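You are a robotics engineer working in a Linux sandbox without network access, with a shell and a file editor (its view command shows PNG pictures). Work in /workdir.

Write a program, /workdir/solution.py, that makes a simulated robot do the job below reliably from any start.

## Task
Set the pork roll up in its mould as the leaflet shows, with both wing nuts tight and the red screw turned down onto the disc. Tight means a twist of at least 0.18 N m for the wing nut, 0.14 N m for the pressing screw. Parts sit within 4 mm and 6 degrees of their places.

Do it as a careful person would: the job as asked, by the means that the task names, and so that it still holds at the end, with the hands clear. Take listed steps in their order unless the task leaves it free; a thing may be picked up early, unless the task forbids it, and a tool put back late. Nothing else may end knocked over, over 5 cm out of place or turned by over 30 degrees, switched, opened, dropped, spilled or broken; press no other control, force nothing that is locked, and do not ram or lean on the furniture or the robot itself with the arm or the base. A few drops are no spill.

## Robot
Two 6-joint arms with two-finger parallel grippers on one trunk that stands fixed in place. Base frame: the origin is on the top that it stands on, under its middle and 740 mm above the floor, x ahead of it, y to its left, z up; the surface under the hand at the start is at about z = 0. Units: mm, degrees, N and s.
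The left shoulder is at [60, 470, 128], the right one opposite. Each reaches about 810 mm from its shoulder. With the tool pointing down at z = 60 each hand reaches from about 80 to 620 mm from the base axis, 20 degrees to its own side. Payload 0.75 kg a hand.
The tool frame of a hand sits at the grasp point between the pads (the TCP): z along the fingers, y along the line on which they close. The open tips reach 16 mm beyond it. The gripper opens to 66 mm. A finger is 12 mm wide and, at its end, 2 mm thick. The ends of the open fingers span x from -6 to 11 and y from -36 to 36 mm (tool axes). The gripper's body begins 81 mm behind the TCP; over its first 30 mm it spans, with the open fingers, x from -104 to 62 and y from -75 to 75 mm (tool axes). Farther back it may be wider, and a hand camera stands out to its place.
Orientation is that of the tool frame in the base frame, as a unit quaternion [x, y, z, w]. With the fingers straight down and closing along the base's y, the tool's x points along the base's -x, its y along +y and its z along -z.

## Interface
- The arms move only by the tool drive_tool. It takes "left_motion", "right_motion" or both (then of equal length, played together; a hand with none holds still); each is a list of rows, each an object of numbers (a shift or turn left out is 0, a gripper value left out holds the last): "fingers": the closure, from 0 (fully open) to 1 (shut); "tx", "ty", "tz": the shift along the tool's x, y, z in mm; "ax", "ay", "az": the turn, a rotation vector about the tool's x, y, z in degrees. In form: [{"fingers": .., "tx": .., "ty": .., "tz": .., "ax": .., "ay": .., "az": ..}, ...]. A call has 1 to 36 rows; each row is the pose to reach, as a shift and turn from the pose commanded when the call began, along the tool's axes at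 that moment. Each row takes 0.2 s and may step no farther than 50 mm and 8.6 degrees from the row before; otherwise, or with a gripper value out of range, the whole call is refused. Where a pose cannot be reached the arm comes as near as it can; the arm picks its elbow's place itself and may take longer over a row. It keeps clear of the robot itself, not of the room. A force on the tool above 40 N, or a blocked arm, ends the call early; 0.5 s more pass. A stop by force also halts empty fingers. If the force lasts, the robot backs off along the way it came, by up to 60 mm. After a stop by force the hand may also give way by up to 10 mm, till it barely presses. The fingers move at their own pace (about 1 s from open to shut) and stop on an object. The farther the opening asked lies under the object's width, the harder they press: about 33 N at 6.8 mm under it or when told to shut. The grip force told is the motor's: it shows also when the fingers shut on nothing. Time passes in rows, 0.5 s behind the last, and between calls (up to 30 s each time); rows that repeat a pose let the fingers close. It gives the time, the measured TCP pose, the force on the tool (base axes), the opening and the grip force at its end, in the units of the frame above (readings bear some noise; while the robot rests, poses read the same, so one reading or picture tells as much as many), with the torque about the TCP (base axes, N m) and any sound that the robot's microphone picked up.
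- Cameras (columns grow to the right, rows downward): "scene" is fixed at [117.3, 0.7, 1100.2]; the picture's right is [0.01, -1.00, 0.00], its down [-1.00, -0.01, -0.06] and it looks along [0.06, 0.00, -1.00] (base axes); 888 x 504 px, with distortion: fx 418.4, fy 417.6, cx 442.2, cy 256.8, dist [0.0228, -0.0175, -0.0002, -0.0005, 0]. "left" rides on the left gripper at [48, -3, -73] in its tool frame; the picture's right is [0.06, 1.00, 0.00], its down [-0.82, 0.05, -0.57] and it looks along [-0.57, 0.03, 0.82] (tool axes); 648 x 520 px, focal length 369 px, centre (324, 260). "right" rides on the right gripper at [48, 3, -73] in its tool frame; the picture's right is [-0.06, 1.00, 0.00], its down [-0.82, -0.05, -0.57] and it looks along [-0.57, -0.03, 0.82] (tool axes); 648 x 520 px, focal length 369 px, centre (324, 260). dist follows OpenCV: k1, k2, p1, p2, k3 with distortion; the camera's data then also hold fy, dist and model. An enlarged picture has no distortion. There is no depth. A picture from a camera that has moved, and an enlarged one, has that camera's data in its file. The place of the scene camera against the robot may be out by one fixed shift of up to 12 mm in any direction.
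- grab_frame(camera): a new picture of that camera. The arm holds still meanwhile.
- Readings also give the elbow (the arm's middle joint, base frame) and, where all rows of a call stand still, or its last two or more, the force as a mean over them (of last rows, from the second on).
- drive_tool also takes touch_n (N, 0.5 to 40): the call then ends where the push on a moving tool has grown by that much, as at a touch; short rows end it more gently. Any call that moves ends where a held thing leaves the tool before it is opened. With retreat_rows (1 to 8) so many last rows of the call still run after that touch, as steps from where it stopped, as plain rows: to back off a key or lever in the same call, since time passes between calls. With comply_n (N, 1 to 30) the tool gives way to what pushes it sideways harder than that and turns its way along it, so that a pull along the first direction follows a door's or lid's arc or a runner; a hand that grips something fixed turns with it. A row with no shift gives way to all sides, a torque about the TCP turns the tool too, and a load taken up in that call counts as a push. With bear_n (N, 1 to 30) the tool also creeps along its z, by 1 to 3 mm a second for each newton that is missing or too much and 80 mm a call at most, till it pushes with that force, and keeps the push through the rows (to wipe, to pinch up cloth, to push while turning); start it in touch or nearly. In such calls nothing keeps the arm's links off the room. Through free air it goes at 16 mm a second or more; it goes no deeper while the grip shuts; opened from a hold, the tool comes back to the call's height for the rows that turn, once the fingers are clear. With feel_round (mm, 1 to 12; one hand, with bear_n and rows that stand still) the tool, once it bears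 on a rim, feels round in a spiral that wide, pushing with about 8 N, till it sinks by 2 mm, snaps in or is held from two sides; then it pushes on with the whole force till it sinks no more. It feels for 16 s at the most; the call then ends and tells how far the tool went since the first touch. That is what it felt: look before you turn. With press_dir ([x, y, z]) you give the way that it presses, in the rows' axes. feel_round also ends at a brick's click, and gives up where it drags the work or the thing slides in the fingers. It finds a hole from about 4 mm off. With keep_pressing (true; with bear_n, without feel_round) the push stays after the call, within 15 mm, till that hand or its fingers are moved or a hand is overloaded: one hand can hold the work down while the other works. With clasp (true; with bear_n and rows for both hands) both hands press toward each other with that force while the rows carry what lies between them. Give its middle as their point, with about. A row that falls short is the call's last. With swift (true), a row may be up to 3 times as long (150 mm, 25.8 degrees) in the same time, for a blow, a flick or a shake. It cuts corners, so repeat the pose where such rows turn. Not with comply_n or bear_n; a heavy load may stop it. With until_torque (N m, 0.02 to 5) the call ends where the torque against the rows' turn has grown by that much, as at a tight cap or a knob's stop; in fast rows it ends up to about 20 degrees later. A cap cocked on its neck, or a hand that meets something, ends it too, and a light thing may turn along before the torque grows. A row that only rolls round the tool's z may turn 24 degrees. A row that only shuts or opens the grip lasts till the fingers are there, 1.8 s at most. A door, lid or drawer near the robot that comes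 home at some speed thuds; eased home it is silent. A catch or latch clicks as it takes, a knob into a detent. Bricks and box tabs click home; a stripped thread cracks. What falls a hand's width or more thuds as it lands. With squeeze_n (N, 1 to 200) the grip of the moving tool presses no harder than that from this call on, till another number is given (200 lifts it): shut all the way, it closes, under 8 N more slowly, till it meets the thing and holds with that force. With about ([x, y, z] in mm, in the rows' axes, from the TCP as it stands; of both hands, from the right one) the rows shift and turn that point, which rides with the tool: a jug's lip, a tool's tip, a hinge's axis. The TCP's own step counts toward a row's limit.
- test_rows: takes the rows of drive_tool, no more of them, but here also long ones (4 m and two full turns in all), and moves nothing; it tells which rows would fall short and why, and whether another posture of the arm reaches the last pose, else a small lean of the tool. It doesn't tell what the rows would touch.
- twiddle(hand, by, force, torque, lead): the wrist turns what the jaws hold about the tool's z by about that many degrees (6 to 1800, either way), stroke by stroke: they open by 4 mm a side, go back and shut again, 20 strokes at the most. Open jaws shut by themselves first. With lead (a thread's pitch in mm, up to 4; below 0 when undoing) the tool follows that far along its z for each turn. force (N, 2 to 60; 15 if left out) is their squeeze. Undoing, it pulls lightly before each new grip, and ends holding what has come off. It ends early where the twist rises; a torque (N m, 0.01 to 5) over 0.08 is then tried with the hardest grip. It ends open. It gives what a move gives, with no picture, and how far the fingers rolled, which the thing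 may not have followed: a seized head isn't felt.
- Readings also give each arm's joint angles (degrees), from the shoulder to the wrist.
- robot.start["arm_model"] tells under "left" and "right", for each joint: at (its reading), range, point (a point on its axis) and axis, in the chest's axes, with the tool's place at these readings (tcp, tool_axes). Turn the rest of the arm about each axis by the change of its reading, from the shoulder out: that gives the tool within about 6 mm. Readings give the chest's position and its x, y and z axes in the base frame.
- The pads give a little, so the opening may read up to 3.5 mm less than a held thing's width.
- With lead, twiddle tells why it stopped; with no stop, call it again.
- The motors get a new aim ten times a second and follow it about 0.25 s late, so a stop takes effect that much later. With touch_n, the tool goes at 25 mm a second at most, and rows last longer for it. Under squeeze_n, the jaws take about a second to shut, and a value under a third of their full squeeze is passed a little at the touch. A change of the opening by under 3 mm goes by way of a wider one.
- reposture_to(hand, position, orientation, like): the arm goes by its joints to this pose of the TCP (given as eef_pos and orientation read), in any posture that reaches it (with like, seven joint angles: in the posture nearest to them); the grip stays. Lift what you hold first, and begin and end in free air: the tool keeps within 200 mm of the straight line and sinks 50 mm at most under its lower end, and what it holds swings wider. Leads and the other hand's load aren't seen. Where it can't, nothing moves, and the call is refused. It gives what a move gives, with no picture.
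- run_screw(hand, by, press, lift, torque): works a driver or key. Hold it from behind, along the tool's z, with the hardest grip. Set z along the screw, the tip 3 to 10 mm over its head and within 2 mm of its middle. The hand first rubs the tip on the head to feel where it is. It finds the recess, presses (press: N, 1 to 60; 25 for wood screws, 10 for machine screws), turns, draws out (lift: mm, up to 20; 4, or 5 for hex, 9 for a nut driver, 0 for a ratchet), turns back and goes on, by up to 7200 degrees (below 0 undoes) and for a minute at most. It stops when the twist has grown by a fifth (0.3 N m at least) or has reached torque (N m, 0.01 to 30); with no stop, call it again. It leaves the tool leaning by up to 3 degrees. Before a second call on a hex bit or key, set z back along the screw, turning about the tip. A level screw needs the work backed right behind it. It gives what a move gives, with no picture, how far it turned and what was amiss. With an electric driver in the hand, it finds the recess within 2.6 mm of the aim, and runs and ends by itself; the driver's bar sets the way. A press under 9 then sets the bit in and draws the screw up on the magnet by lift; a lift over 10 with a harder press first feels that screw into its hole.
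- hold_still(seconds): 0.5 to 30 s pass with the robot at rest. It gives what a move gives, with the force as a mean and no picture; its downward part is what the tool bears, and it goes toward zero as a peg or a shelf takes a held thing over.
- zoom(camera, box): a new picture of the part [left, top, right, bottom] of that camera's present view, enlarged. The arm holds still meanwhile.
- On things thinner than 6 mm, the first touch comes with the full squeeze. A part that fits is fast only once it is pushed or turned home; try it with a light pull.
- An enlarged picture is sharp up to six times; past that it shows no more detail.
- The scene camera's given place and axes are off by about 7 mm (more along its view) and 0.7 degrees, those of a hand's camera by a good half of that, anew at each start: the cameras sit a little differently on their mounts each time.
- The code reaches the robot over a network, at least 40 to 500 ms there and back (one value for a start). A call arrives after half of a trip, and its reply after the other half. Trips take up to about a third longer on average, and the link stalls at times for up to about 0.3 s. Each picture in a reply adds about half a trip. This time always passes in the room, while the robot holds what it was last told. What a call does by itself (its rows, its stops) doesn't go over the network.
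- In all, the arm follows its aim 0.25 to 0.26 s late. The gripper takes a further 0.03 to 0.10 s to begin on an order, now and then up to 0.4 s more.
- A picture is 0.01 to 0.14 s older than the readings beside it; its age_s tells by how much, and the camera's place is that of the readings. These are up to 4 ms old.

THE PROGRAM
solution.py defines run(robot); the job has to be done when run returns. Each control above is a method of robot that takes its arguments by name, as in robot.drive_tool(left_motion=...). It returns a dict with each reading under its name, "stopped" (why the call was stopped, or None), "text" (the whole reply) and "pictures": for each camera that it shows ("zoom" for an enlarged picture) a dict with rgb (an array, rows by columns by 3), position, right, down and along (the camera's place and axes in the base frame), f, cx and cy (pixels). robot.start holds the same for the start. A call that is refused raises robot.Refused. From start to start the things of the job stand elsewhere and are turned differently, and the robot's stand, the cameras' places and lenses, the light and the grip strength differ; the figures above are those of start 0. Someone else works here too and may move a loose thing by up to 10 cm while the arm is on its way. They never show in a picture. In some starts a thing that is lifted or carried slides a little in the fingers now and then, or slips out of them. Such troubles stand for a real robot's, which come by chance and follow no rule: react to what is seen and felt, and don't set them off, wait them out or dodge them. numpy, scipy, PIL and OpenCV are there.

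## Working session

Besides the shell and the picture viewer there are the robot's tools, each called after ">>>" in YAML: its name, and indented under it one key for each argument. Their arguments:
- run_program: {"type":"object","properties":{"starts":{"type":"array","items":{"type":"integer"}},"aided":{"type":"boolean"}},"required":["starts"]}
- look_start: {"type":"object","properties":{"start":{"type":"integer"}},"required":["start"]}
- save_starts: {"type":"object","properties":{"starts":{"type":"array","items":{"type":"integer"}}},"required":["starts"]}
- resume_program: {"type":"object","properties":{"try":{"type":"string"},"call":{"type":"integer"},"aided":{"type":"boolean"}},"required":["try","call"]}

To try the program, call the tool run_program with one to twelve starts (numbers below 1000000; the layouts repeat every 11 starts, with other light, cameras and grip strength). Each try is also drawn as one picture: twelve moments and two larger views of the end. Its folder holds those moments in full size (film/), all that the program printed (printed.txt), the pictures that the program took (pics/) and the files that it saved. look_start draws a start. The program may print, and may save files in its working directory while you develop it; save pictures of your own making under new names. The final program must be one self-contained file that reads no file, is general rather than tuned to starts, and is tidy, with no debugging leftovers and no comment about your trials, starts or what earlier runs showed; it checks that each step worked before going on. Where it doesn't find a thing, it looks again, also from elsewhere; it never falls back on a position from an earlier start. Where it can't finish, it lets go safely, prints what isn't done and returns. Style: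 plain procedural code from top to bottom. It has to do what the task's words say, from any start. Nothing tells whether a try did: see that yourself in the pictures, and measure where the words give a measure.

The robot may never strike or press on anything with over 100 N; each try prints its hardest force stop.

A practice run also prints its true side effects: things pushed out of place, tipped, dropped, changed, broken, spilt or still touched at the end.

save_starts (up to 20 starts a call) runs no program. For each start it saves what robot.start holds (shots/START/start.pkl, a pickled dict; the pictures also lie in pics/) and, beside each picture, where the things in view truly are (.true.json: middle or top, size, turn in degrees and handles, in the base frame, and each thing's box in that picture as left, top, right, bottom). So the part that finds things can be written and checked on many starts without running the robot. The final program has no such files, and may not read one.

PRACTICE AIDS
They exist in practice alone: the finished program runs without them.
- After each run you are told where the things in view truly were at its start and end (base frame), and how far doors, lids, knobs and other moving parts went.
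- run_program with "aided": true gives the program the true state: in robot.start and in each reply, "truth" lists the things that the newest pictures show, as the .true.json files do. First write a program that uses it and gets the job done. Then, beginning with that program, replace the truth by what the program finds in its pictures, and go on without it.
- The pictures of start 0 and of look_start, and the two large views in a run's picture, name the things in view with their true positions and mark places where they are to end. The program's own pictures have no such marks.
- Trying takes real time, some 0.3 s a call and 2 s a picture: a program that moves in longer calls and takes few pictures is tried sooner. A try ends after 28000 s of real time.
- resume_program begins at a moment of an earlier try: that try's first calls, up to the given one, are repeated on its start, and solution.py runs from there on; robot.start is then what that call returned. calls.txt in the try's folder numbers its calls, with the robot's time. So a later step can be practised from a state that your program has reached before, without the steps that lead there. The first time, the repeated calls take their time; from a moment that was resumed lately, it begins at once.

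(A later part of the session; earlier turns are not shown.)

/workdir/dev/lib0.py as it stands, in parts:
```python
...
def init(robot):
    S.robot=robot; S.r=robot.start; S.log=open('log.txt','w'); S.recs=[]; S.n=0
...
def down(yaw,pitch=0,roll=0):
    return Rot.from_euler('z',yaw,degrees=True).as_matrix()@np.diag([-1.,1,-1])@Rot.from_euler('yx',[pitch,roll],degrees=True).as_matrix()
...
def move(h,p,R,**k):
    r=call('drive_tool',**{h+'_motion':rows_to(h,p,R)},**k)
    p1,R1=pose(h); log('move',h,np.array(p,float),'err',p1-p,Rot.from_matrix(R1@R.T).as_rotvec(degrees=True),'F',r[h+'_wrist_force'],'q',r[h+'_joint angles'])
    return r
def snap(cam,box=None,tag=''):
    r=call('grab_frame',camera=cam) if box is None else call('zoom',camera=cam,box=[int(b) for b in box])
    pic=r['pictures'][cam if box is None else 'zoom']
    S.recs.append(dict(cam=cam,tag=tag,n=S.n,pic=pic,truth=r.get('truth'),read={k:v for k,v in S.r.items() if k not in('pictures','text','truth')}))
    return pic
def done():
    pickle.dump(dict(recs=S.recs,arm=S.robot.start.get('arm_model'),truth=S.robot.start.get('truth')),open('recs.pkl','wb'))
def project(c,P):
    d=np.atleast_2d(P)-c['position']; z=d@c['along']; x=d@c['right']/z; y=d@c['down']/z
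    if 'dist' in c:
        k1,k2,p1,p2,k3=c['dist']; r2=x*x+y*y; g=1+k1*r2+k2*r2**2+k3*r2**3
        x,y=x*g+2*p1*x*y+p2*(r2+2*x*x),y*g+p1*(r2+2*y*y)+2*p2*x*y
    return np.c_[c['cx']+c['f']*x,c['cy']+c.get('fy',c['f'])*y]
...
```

```bash
cd /workdir; cat runs/004*/log.txt; ls runs/004*/pics/*.png
cat > dev/sheet.py <<'E'
import sys,numpy as np,cv2
def sheet(l,n,out,scale=1.0):
    l=[cv2.resize(a,None,fx=scale,fy=scale,interpolation=cv2.INTER_AREA) if scale!=1 else a for a in l]
    H=max(a.shape[0] for a in l); W=max(a.shape[1] for a in l)
    l=[np.pad(a,((0,H-a.shape[0]),(0,W-a.shape[1]),(0,0))) for a in l]
    while len(l)%n: l.append(np.zeros_like(l[0]))
    cv2.imwrite(out,np.vstack([np.hstack(l[i:i+n]) for i in range(0,len(l),n)])[:,:,::-1])
if __name__=='__main__':
    ims=[]
    for f in sys.argv[4:]:
        a=cv2.imread(f)[:,:,::-1].copy(); cv2.putText(a,f.split('/')[-1],(4,18),0,.6,(255,255,0),2); ims.append(a)
    sheet(ims,int(sys.argv[2]),sys.argv[1],float(sys.argv[3]))
E
python3 dev/sheet.py v/a.png 2 1 runs/004*/pics/*zoom.png; python3 dev/sheet.py v/b.png 4 .7 $(ls runs/004*/pics/*_{left,right}.png | grep -v 000_)
```

```text
move left [400. 400. 260.] err [ 1.6  0.8 -3.7] [-0.23  1.15  0.23] F [7.7, -0.8, 2.4] q [11.2, -1.2, 0.0, 86.1, 0.4, 96.1, 11.4]
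move right [ 400. -400.  260.] err [ 2.5  0.  -3.5] [ 0.34  0.34 -0.11] F [7.0, 1.0, 2.1] q [11.3, -1.5, 0.0, 86.4, 0.5, 95.4, 11.4]
move left [200. 250. 260.] err [-2.1  0.3 -2.1] [ 0.   -1.03 -0.34] F [3.5, -5.4, 3.1] q [58.5, -19.0, 0.0, 103.9, -0.8, 94.5, 58.1]
move left [140.  40. 260.] err [ 2.5  1.8 -2.1] [ 0.23 -0.46  0.11] F [-1.2, 8.1, -4.5] q [79.3, 16.5, 0.0, 62.2, -0.5, 101.4, 79.3]
move left [200. 160. 260.] err [-1.5 -4.2 -1.1] [0.65 0.   0.16] F [1.9, -6.4, 3.9] q [66.4, -2.4, 0.0, 86.9, -0.3, 96.1, -23.5]
move left [200.  60. 260.] err [-1.6  5.7  4.9] [-1.43 -0.31 -2.07] F [-4.1, 10.0, -5.5] q [67.7, 30.0, 0.0, 41.4, 8.9, 125.7, 24.5]
move left [240.  80. 260.] err [-40.3 -14.4   0.9] [-10.65  -3.53  42.02] F [2.9, -6.5, 4.6] q [67.7, 30.2, 0.0, 41.9, 8.5, 125.5, 23.5]
move left [200.  40. 230.] err [ 1.4 -0.5 -7.2] [ 1.05  0.38 -0.52] F [6.2, -11.8, 3.2] q [60.8, 29.5, 0.0, 53.7, 27.7, 111.4, 67.4]
move left [400. 400. 260.] err [-5.4  3.6 -4.8] [-1.6   1.6   0.46] F [-0.7, -0.3, -2.0] q [10.1, -2.5, 0.0, 87.8, 1.9, 95.9, 10.7]
move right [ 200. -200.  260.] err [-2.9 -3.4 -0.9] [-0.57 -0.34  0.11] F [-1.5, -3.8, -2.9] q [63.2, -10.9, 0.0, 96.1, -0.6, 95.1, 63.0]
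move right [140.  40. 260.] err [  8.6 -12.3   2.2] [-0.11 -0.57  0.11] F [-0.6, -3.6, -1.0] q [80.2, 44.1, 0.0, 13.7, -0.7, 122.2, 79.6]
move right [ 240. -100.  260.] err [-3.3  1.6 -7.1] [-0.73  0.4  -0.4 ] F [3.4, 7.9, 5.6] q [64.5, 11.4, 0.0, 70.5, 0.0, 99.0, -25.1]
move right [ 240. -200.  200.] err [ 0.6 -1.5  2.1] [ 0.23 -0.2   0.45] F [4.2, 3.1, 1.4] q [42.9, -20.2, 0.0, 120.8, 25.1, 60.4, -56.6]
move right [ 240. -200.  130.] err [-0.2  2.1  6.8] [ 0.9  -0.23 -0.06] F [0.6, -0.4, 2.6] q [43.5, -16.2, 0.0, 130.6, 30.1, 47.2, -63.8]
runs/004_start0/pics/000_left.png
runs/004_start0/pics/000_right.png
runs/004_start0/pics/000_scene.png
runs/004_start0/pics/003_scene.png
runs/004_start0/pics/004_zoom.png
runs/004_start0/pics/005_zoom.png
runs/004_start0/pics/006_zoom.png
runs/004_start0/pics/007_zoom.png
runs/004_start0/pics/008_zoom.png
runs/004_start0/pics/009_zoom.png
runs/004_start0/pics/010_zoom.png
runs/004_start0/pics/012_left.png
runs/004_start0/pics/015_left.png
runs/004_start0/pics/017_left.png
runs/004_start0/pics/020_left.png
runs/004_start0/pics/022_left.png
runs/004_start0/pics/024_left.png
runs/004_start0/pics/028_right.png
runs/004_start0/pics/030_right.png
runs/004_start0/pics/033_right.png
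runs/004_start0/pics/035_right.png
runs/004_start0/pics/037_right.png
```

View /workdir/v/a.png

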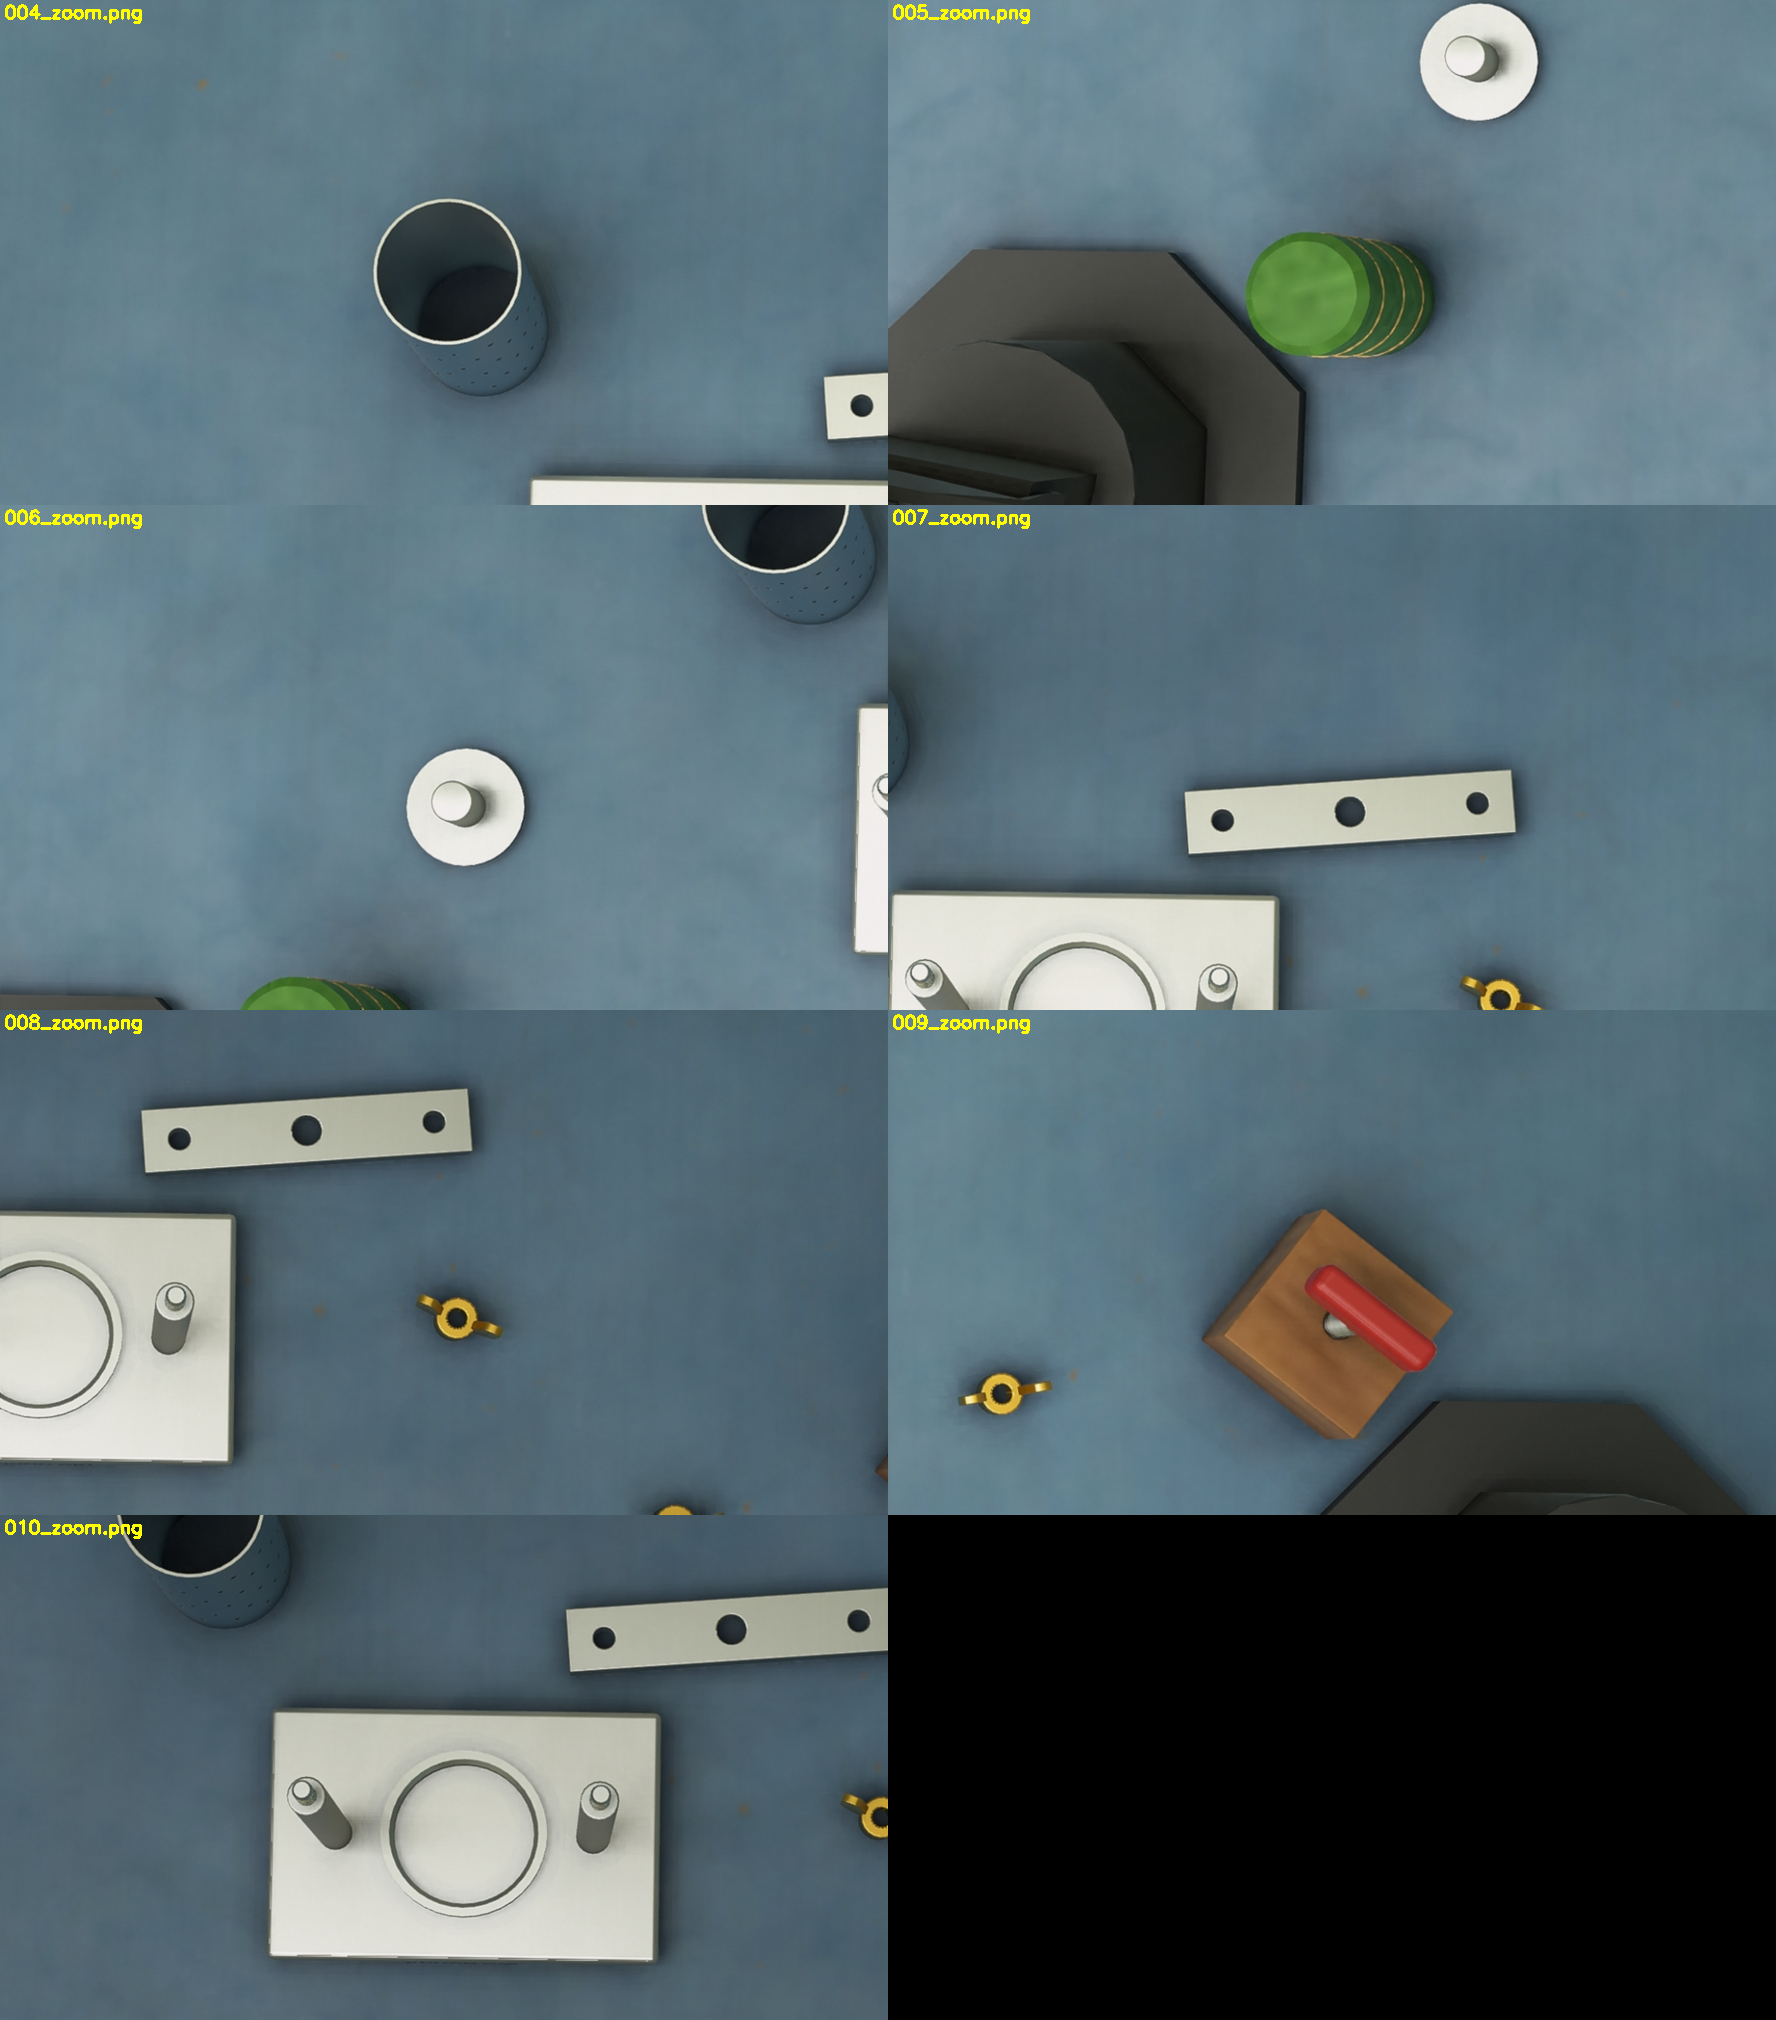

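View /workdir/v/b.png

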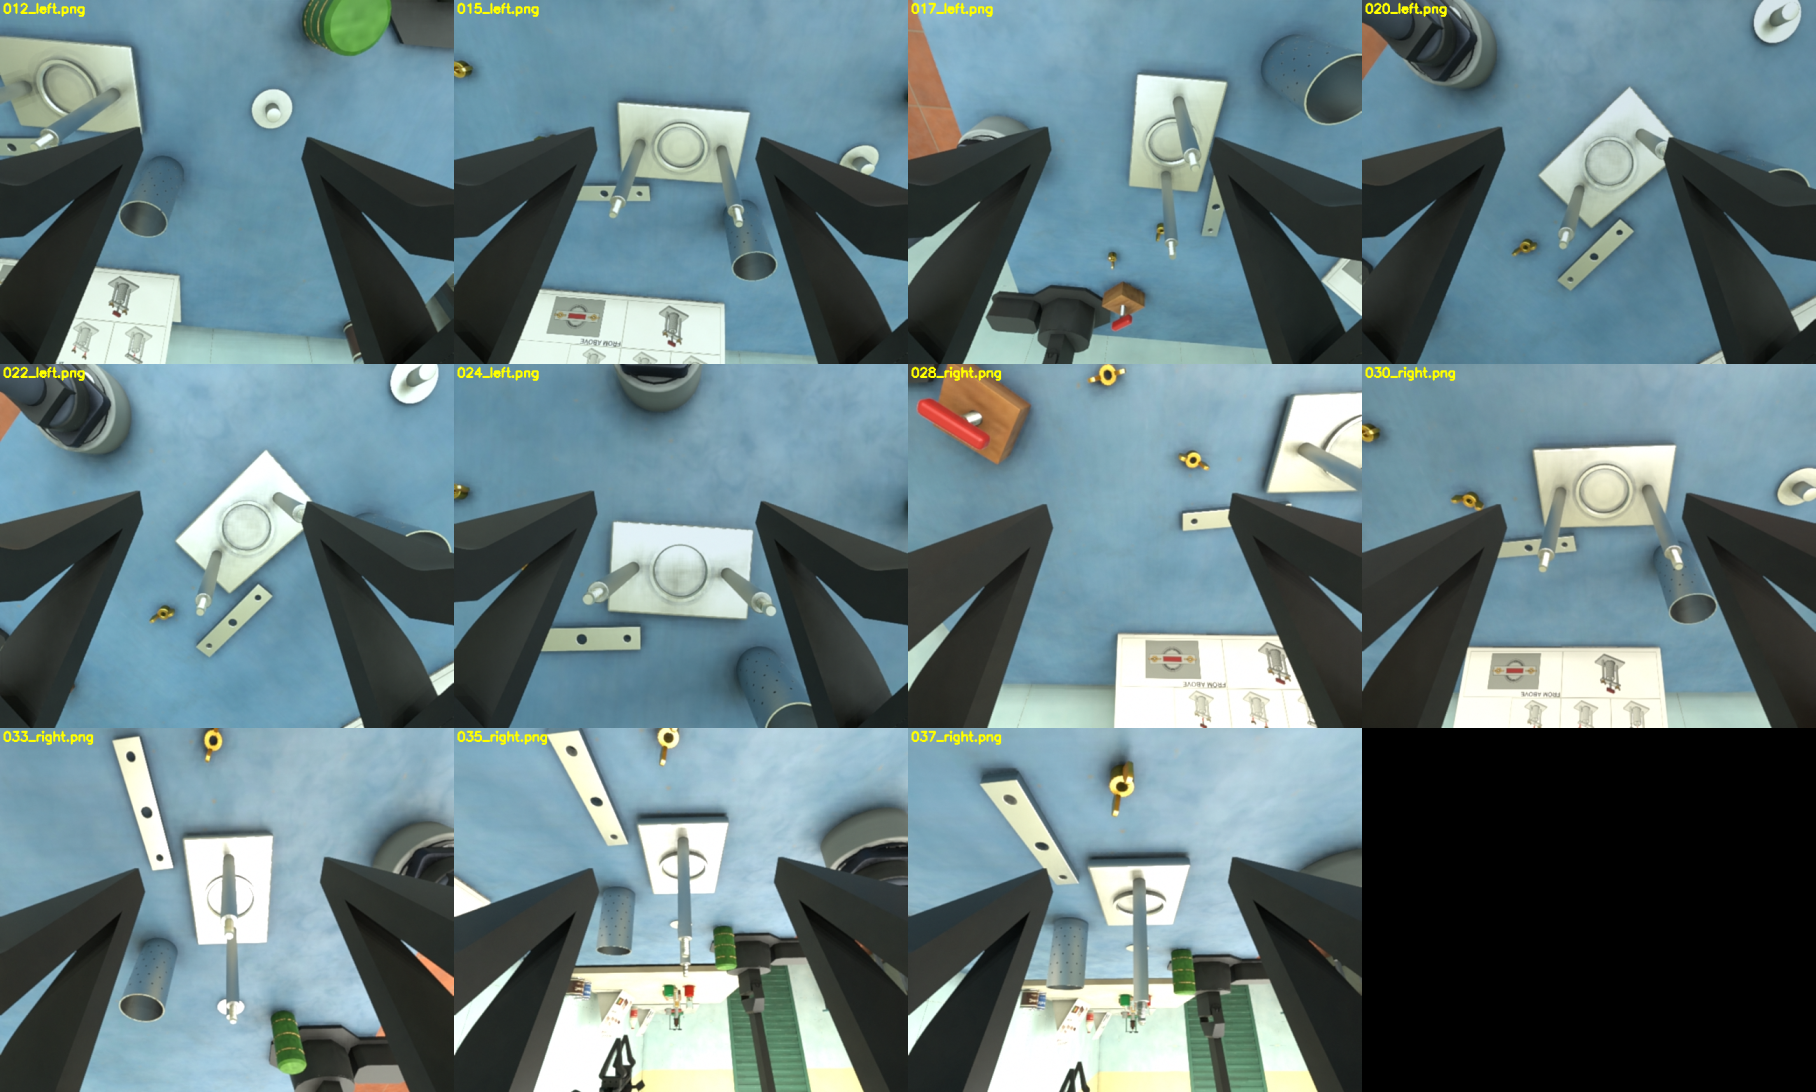

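```bash
cd /workdir; cat > solution.py <<'E'
import sys; sys.path.insert(0,'/workdir/dev')
from lib0 import *
def zoom_at(h,P,w,tag,pic):
    u,v=project(pic,np.array(P,float))[0]; hh=w*520/648
    u=np.clip(u,w/2,648-w/2); v=np.clip(v,hh/2,520-hh/2)
    return snap(h,[u-w/2,v-hh/2,u+w/2,v+hh/2],tag)
def run(robot):
    init(robot)
    move('left',[330,330,260],down(0)); move('right',[300,-200,260],down(0))
    move('right',[240,-200,200],down(90,-30))
    move('right',[240,-150,170],down(90,-50)); p=snap('right',tag='side')
    zoom_at('right',[240,-16,155],200,'stud',p)
    zoom_at('right',[240,40,15],250,'ring',p)
    move('right',[200,-250,120],down(30,-30))
    move('right',[210,-200,50],down(30,-30)); p=snap('right',tag='nut')
    zoom_at('right',[251,-142,12],200,'nut',p)
    move('right',[260,-230,120],down(30,-30))
    move('right',[280,-250,150],down(-60,0))
    move('right',[280,-300,150],down(-128,0))
    move('right',[260,-290,110],down(-128,-15)); p=snap('right',tag='screw')
    zoom_at('right',[193,-375,50],300,'screw',p)
    move('right',[300,-250,200],down(-60,0))
    move('right',[330,-100,250],down(0,0))
    move('left',[330,250,250],down(-90,-30))
    move('left',[330,200,240],down(-90,-55)); p=snap('left',tag='hand')
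    zoom_at('left',[330,-100,300],400,'hand',p)
    move('right',[330,-100,250],down(90,0))
    zoom_at('left',[330,-100,300],400,'hand',p)
    move('left',[330,300,200],down(-30,0))
    move('left',[300,390,150],down(-110,0))
    move('left',[280,380,60],down(-110,-20)); p=snap('left',tag='disc')
    zoom_at('left',[248,297,13],250,'disc',p)
    move('left',[280,380,200],down(-110,0))
    done()
E
```

```text
(no output)
```

>>> run_program:
  starts: [0]
  aided: true

```text
start 0: the program ran to its end; ended at 45 s after 31 calls; force stops 0; side effects: none; picture: runs/005_start0/film.png
truly, at the start (base frame, mm): mould tube middle [361.0, 149.0, 55.0], turned -126.0 degrees; wrapped pork roll middle [143.0, 337.0, 50.0], turned -74.0 degrees; pressing disc middle [248.0, 297.0, 13.0], turned -60.0 degrees; mould crossbar middle [333.0, -76.0, 5.0], turned -85.0 degrees; wing nut middle [251.0, -142.0, 12.0], turned -112.0 degrees; wing nut middle [162.0, -237.0, 12.0], turned -79.0 degrees; pressing screw middle [193.0, -375.0, 44.0], turned -128.0 degrees; mould base middle [240.0, 40.0, 83.0], turned -90.0 degrees; screw block middle [193.0, -375.0, 18.0], turned -128.0 degrees; leaflet middle [706.0, -51.0, 133.0], turned -91.0 degrees
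truly, at the end (base frame, mm): mould tube middle [361.0, 149.0, 55.0], turned -126.0 degrees; wrapped pork roll middle [143.0, 337.0, 50.0], turned -74.0 degrees; pressing disc middle [248.0, 297.0, 13.0], turned -60.0 degrees; mould crossbar middle [333.0, -76.0, 5.0], turned -85.0 degrees; wing nut middle [251.0, -142.0, 12.0], turned -112.0 degrees; wing nut middle [162.0, -237.0, 12.0], turned -79.0 degrees; pressing screw middle [193.0, -375.0, 44.0], turned -128.0 degrees; mould base middle [240.0, 40.0, 83.0], turned -90.0 degrees; screw block middle [193.0, -375.0, 18.0], turned -128.0 degrees; leaflet middle [706.0, -51.0, 133.0], turned -91.0 degrees
```

```bash
cd /workdir; grep STOP runs/005*/log.txt; python3 dev/sheet.py v/a.png 3 1 runs/005*/pics/*zoom.png
```

```text
(no output)
```

View /workdir/v/a.png

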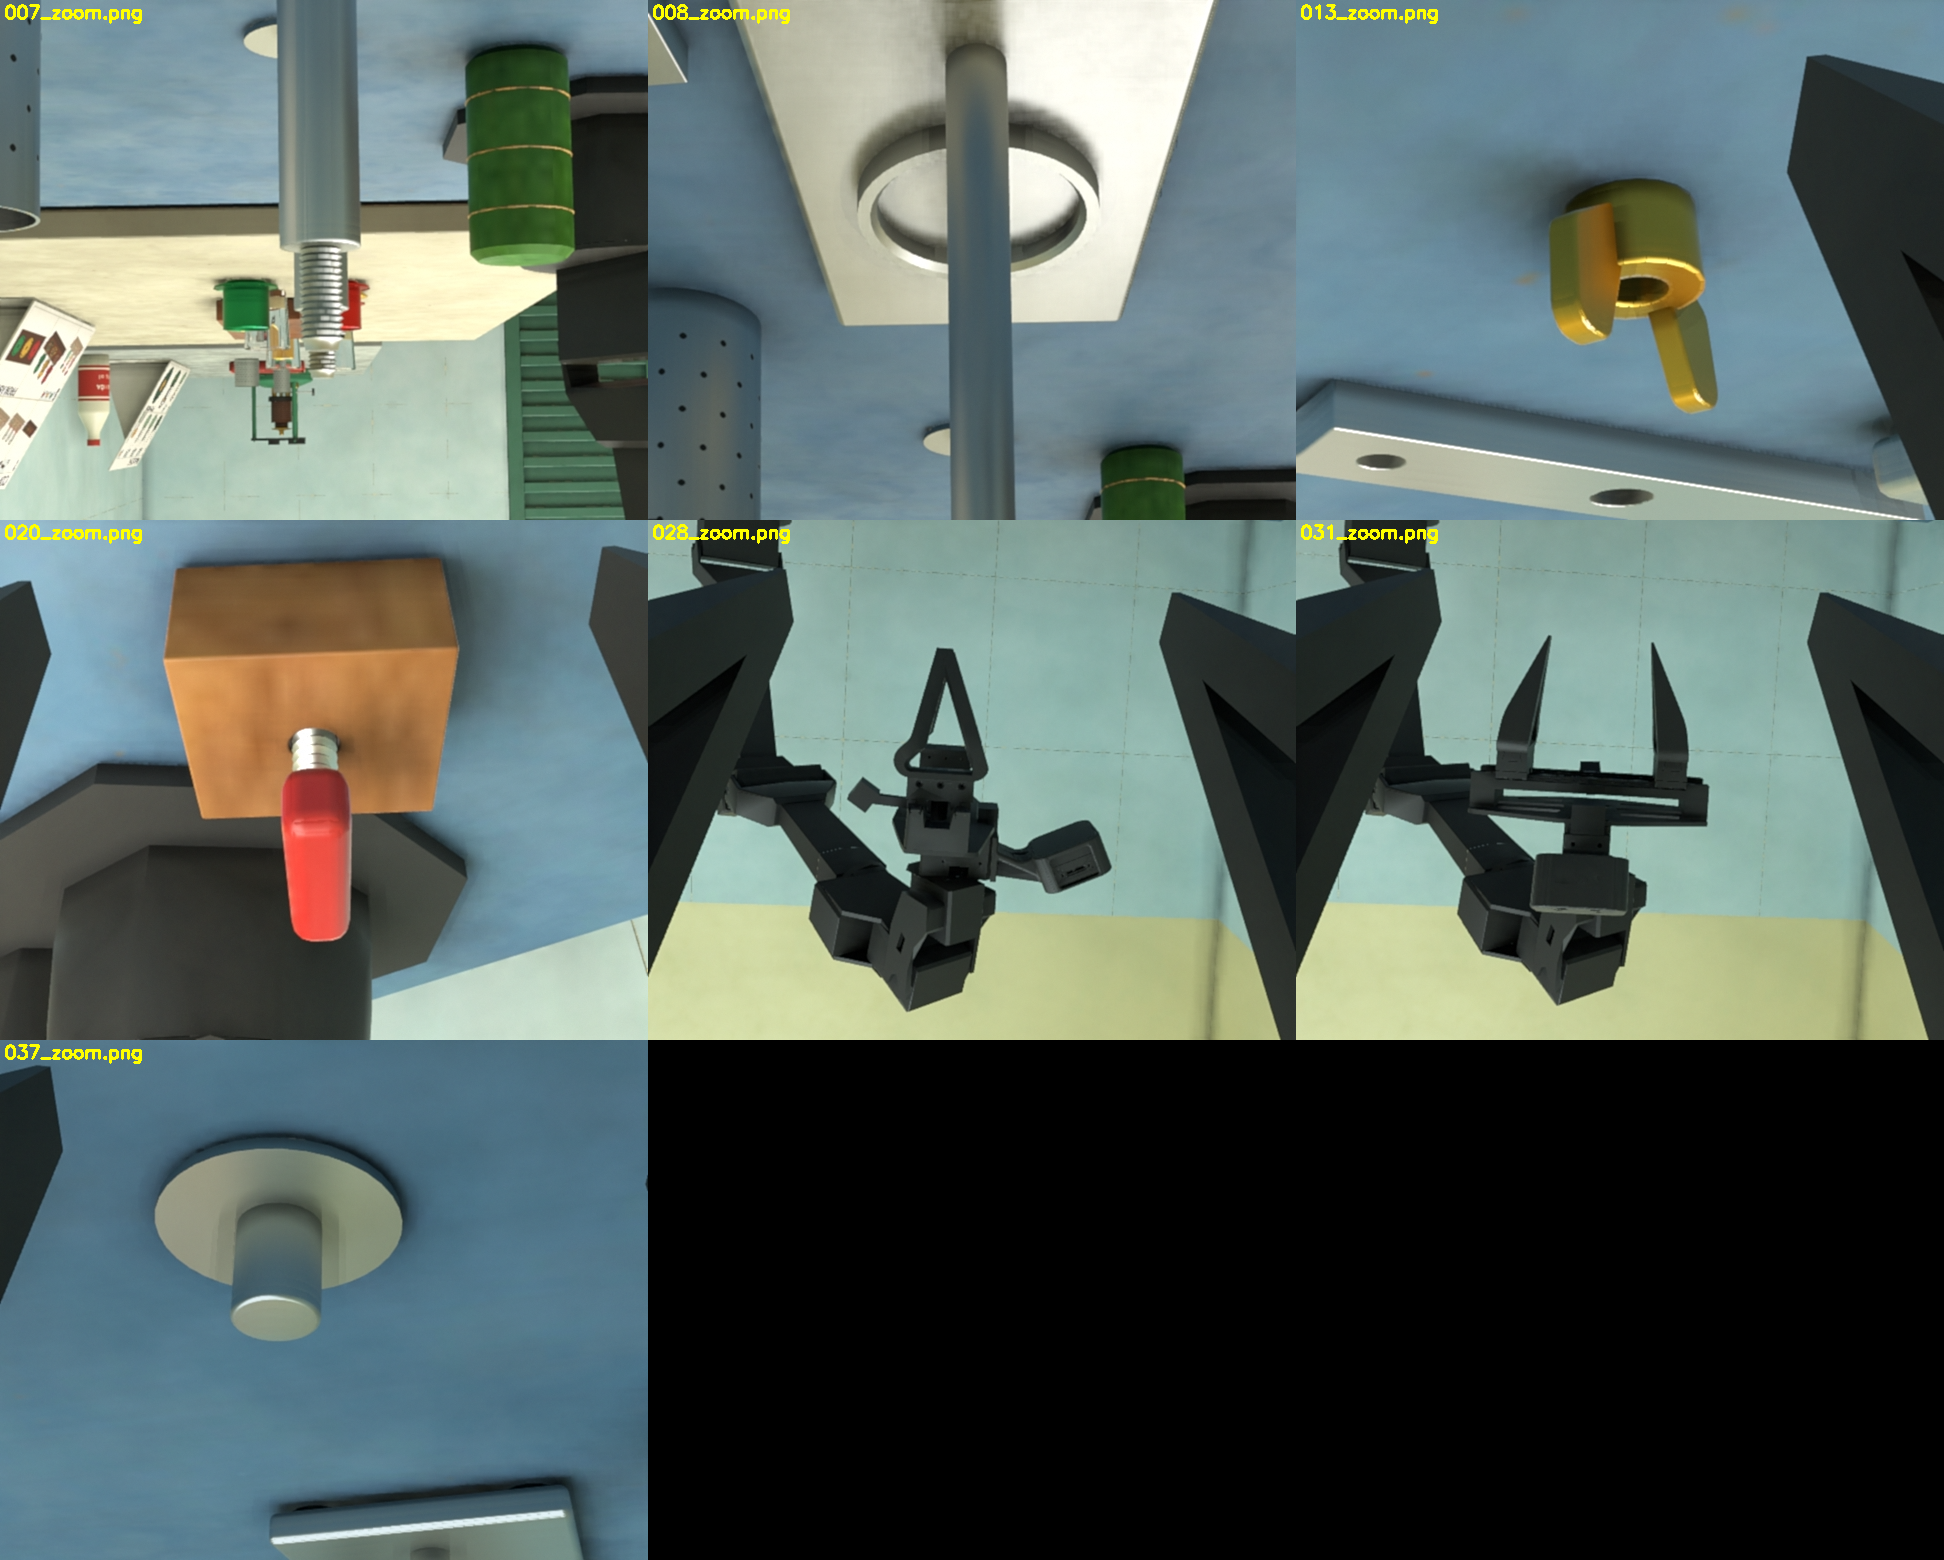

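```bash
cd /workdir/dev; cat > vis0.py <<'E'
import numpy as np, cv2, pickle
from scipy.spatial.transform import Rotation as Rot
from scipy.optimize import least_squares
np.set_printoptions(precision=2, suppress=True, linewidth=170)
inv=np.linalg.inv
def frame(p=(0,0,0),R=np.eye(3)):
    T=np.eye(4); T[:3,:3]=R; T[:3,3]=p; return T
def step(x): return frame(x[:3],Rot.from_rotvec(x[3:6],degrees=True).as_matrix())
def unstep(T): return np.r_[T[:3,3],Rot.from_matrix(T[:3,:3]).as_rotvec(degrees=True)]
def apply(T,P): return np.asarray(P)@T[:3,:3].T+T[:3,3]
def cam_frame(pic):
    return frame(pic['position'],Rot.from_matrix(np.c_[pic['right'],pic['down'],pic['along']]).as_matrix())
def pix(pic,P):
    z=np.maximum(P[:,2],1); return np.c_[pic['cx']+pic['f']*P[:,0]/z,pic['cy']+pic['f']*P[:,1]/z]
def circle(x,y,z,r,n):
    a=(np.arange(n)+.5)*2*np.pi/n; c,s=np.cos(a),np.sin(a)
    return np.c_[x+r*c,y+r*s,np.full(n,z),-s,c,0*a]
def line(a,b,n):
    a,b=np.array(a,float),np.array(b,float); t=(np.arange(n)[:,None]+.5)/n
    return np.c_[a+t*(b-a),np.tile((b-a)/np.linalg.norm(b-a),(n,1))]
def rect(hx,hy,z,d):
    c=[(hx,-hy,z),(hx,hy,z),(-hx,hy,z),(-hx,-hy,z)]
    return np.vstack([line(c[i],c[(i+1)%4],d[i%2]) for i in range(4)])
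def flanks(eye,x,y,r,z0,z1,n):
    d=eye[:2]-(x,y); a=np.arctan2(d[1],d[0]); b=np.arccos(min(1,r/np.hypot(*d)))
    return np.vstack([line((x+r*np.cos(a+s*b),y+r*np.sin(a+s*b),z0),(x+r*np.cos(a+s*b),y+r*np.sin(a+s*b),z1),n)[::1] for s in(1,-1)])
def hidden(P,eye,cyls,eps=.25):
    out=np.zeros(len(P),bool); D=eye-P
    for x,y,r,z0,z1 in cyls:
        dz=np.where(abs(D[:,2])<1e-6,1e-6,D[:,2]); ta,tb=(z0+eps-P[:,2])/dz,(z1-eps-P[:,2])/dz
        lo,hi=np.maximum(np.minimum(ta,tb),0),np.minimum(np.maximum(ta,tb),1)
        o=P[:,:2]-(x,y); t=np.clip(-(o*D[:,:2]).sum(1)/((D[:,:2]**2).sum(1)+1e-9),lo,hi)
        out|=(lo<hi)&(np.hypot(*(o+t[:,None]*D[:,:2]).T)<r-eps)
    return out
def prep(pic):
    if 'img' not in pic:
        pic['img']=cv2.GaussianBlur(pic['rgb'].astype(np.float32),(0,0),.8)
    return pic['img']
def normals(pic,T,E):
    P=apply(T,E[:,:3]); u=pix(pic,P); t=pix(pic,apply(T,E[:,:3]+.1*E[:,3:6]))-u
    t/=np.linalg.norm(t,axis=1)[:,None]+1e-9
    return u,np.c_[t[:,1],-t[:,0]]
def profiles(pic,u,n,s):
    img=prep(pic); t=np.c_[-n[:,1],n[:,0]]; out=0
    for k in(-1,0,1):
        X=(u+k*t)[:,None]+s[None,:,None]*n[:,None]
        out=out+cv2.remap(img,X[...,0].astype(np.float32)-OFF,X[...,1].astype(np.float32)-OFF,cv2.INTER_LINEAR,borderMode=cv2.BORDER_REPLICATE)
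    return out/3
OFF=0.5
def search(pic,u,n,rng):
    s=np.arange(-rng-1,rng+1.01,.5); pr=profiles(pic,u,n,s)
    g=np.linalg.norm(pr[:,2:]-pr[:,:-2],axis=2); s=s[1:-1]
    pk=(g[:,1:-1]>=g[:,:-2])&(g[:,1:-1]>g[:,2:])
    sc=np.where(pk,np.sqrt(g[:,1:-1])*np.exp(-.5*(s[1:-1]/rng)**2),0); j=sc.argmax(1)+1; i=np.arange(len(u))
    a,b,c=g[i,j-1],g[i,j],g[i,j+1]; d=s[j]+.25*(a-c)/(a-2*b+c-1e-9)
    return d,np.where(sc.max(1)>0,b,0)
def draw(pic,T,E,ok=None,k=2,img=None,col=(255,0,0)):
    if img is None: img=cv2.resize(pic['rgb'],None,fx=k,fy=k,interpolation=cv2.INTER_CUBIC)
    for i,p in enumerate(pix(pic,apply(T,E[:,:3]))):
        if abs(p).max()<5000: cv2.circle(img,tuple(np.round((p*k-.5)*4).astype(int)),4,col if ok is None or ok[i] else (255,255,0),-1,cv2.LINE_AA,2)
    return img
E
cat > t1.py <<'E'
from vis0 import *
from sheet import sheet
recs=[r for d in('004','005') for r in pickle.load(open(f'/workdir/runs/{d}_start0/recs.pkl','rb'))['recs']]
D0=dict(hx=53.5,hy=83.5,zp=14,ri=31.5,ro=36,zr=20,py=56,pr=7,zs=146,sr=3.5,zt=166)
def model(D,eye):
    G=[rect(D['hx'],D['hy'],D['zp'],(40,26)),circle(0,0,D['zr'],D['ri'],36),circle(0,0,D['zr'],D['ro'],36)]
    cyl=[]
    for s in(1,-1):
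        G+=[flanks(eye,0,s*D['py'],D['pr'],25,140,12),circle(0,s*D['py'],D['zs'],D['pr'],16),circle(0,s*D['py'],D['zt'],D['sr'],16)]
        cyl+=[(0,s*D['py'],D['pr'],0,D['zs']),(0,s*D['py'],D['sr'],D['zs'],D['zt'])]
    E=np.vstack(G); return E,~hidden(E[:,:3],eye,cyl),np.concatenate([[i]*len(g) for i,g in enumerate(G)])
def usable(pic,u):
    H,W=pic['rgb'].shape[:2]; ok=(u[:,0]>3)&(u[:,0]<W-3)&(u[:,1]>3)&(u[:,1]<H-3)
    if 'dark' not in pic: pic['dark']=cv2.dilate(cv2.morphologyEx((prep(pic).max(2)<70).astype(np.uint8),cv2.MORPH_OPEN,np.ones((7,7))),np.ones((11,11)))
    return ok&(pic['dark'][np.clip(u[:,1],0,H-1).astype(int),np.clip(u[:,0],0,W-1).astype(int)]==0)
def coarse(pic,T,D,R=60):
    E,v,g=model(D,inv(T)[:3,3]); u,n=normals(pic,T,E); u,n=u[v],n[v]
    gr=cv2.GaussianBlur(prep(pic),(0,0),2)[...,0]; gx,gy=cv2.Sobel(gr,5,1,0)/8,cv2.Sobel(gr,5,0,1)/8
    H,W=gr.shape; sh=np.stack(np.meshgrid(np.arange(-R,R+1,2),np.arange(-R,R+1,2)),-1).reshape(-1,2)
    X=(u[None]+sh[:,None]).astype(int); x,y=np.clip(X[...,0],0,W-1),np.clip(X[...,1],0,H-1)
    sc=np.minimum(abs(gx[y,x]*n[:,0]+gy[y,x]*n[:,1]),8).sum(1); d=sh[sc.argmax()]
    return step([0,0,0,-np.degrees(d[1]/pic['f']),np.degrees(d[0]/pic['f']),0])@T
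def fit(pic,T,D,ranges):
    for rng in ranges:
        E,v,g=model(D,inv(T)[:3,3]); u,n=normals(pic,T,E); d,w=search(pic,u,n,rng); ok=v&usable(pic,u)&(w>6); q=u+d[:,None]*n
        f=lambda x:np.r_[((pix(pic,apply(T@step(x),E[ok,:3]))-q[ok])*n[ok]).sum(1),x*.03]
        T=T@step(least_squares(f,np.zeros(6),loss='cauchy',f_scale=rng/5).x)
    return T,E,ok,q,n
if __name__=='__main__':
    B=frame([240,40,0]); obs=[]; ims=[]
    for r in recs:
        if r['tag'] in('base','side','mould base'):
            pic=r['pic']; T=coarse(pic,inv(cam_frame(pic))@B,D0); T,E,ok,q,n=fit(pic,T,D0,[14,10,8,6,4,3])
            C=B@inv(T); print(r['cam'],r['n'],ok.sum(),C[:3,3]-pic['position'],unstep(C@inv(cam_frame(pic)))[3:])
            ims.append(draw(pic,T,E,ok)); obs.append([pic,T])
    pickle.dump(obs,open('obs.pkl','wb'))
    sheet(ims,4,'../v/a.png',.33)
E
python3 t1.py
```

```text
scene 10 257 [7.01 5.8  0.13] [-0.06 -0.73  0.5 ]
left 12 141 [-42.33 -35.67  38.76] [ 3.68 -2.43  2.15]
left 14 300 [-4.59  1.65  8.04] [-2.13  3.09  0.2 ]
left 16 274 [-3.44  0.4   3.44] [-2.16  2.68  0.48]
left 18 263 [-0.61  3.73  6.78] [-2.51  2.72  0.06]
left 20 265 [-0.84  4.61  6.51] [-2.66  2.69 -0.  ]
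left 22 275 [-0.52  2.67 11.28] [-2.85  2.32  1.07]
right 25 102 [ 0.42  3.24 -8.2 ] [-1.32 -0.47  1.12]
right 27 298 [ 2.15 -1.02 -8.84] [-0.79 -0.18  1.18]
right 29 261 [ 1.52  2.27 -5.64] [-0.95 -0.74  1.28]
right 31 265 [ 2.28  5.7  -2.81] [-1.19 -1.24  1.23]
right 33 255 [ 2.85  4.2  -0.55] [-1.45 -1.17  1.34]
right 5 222 [ 2.43  1.15 -2.37] [-0.8  -1.7   1.19]
```

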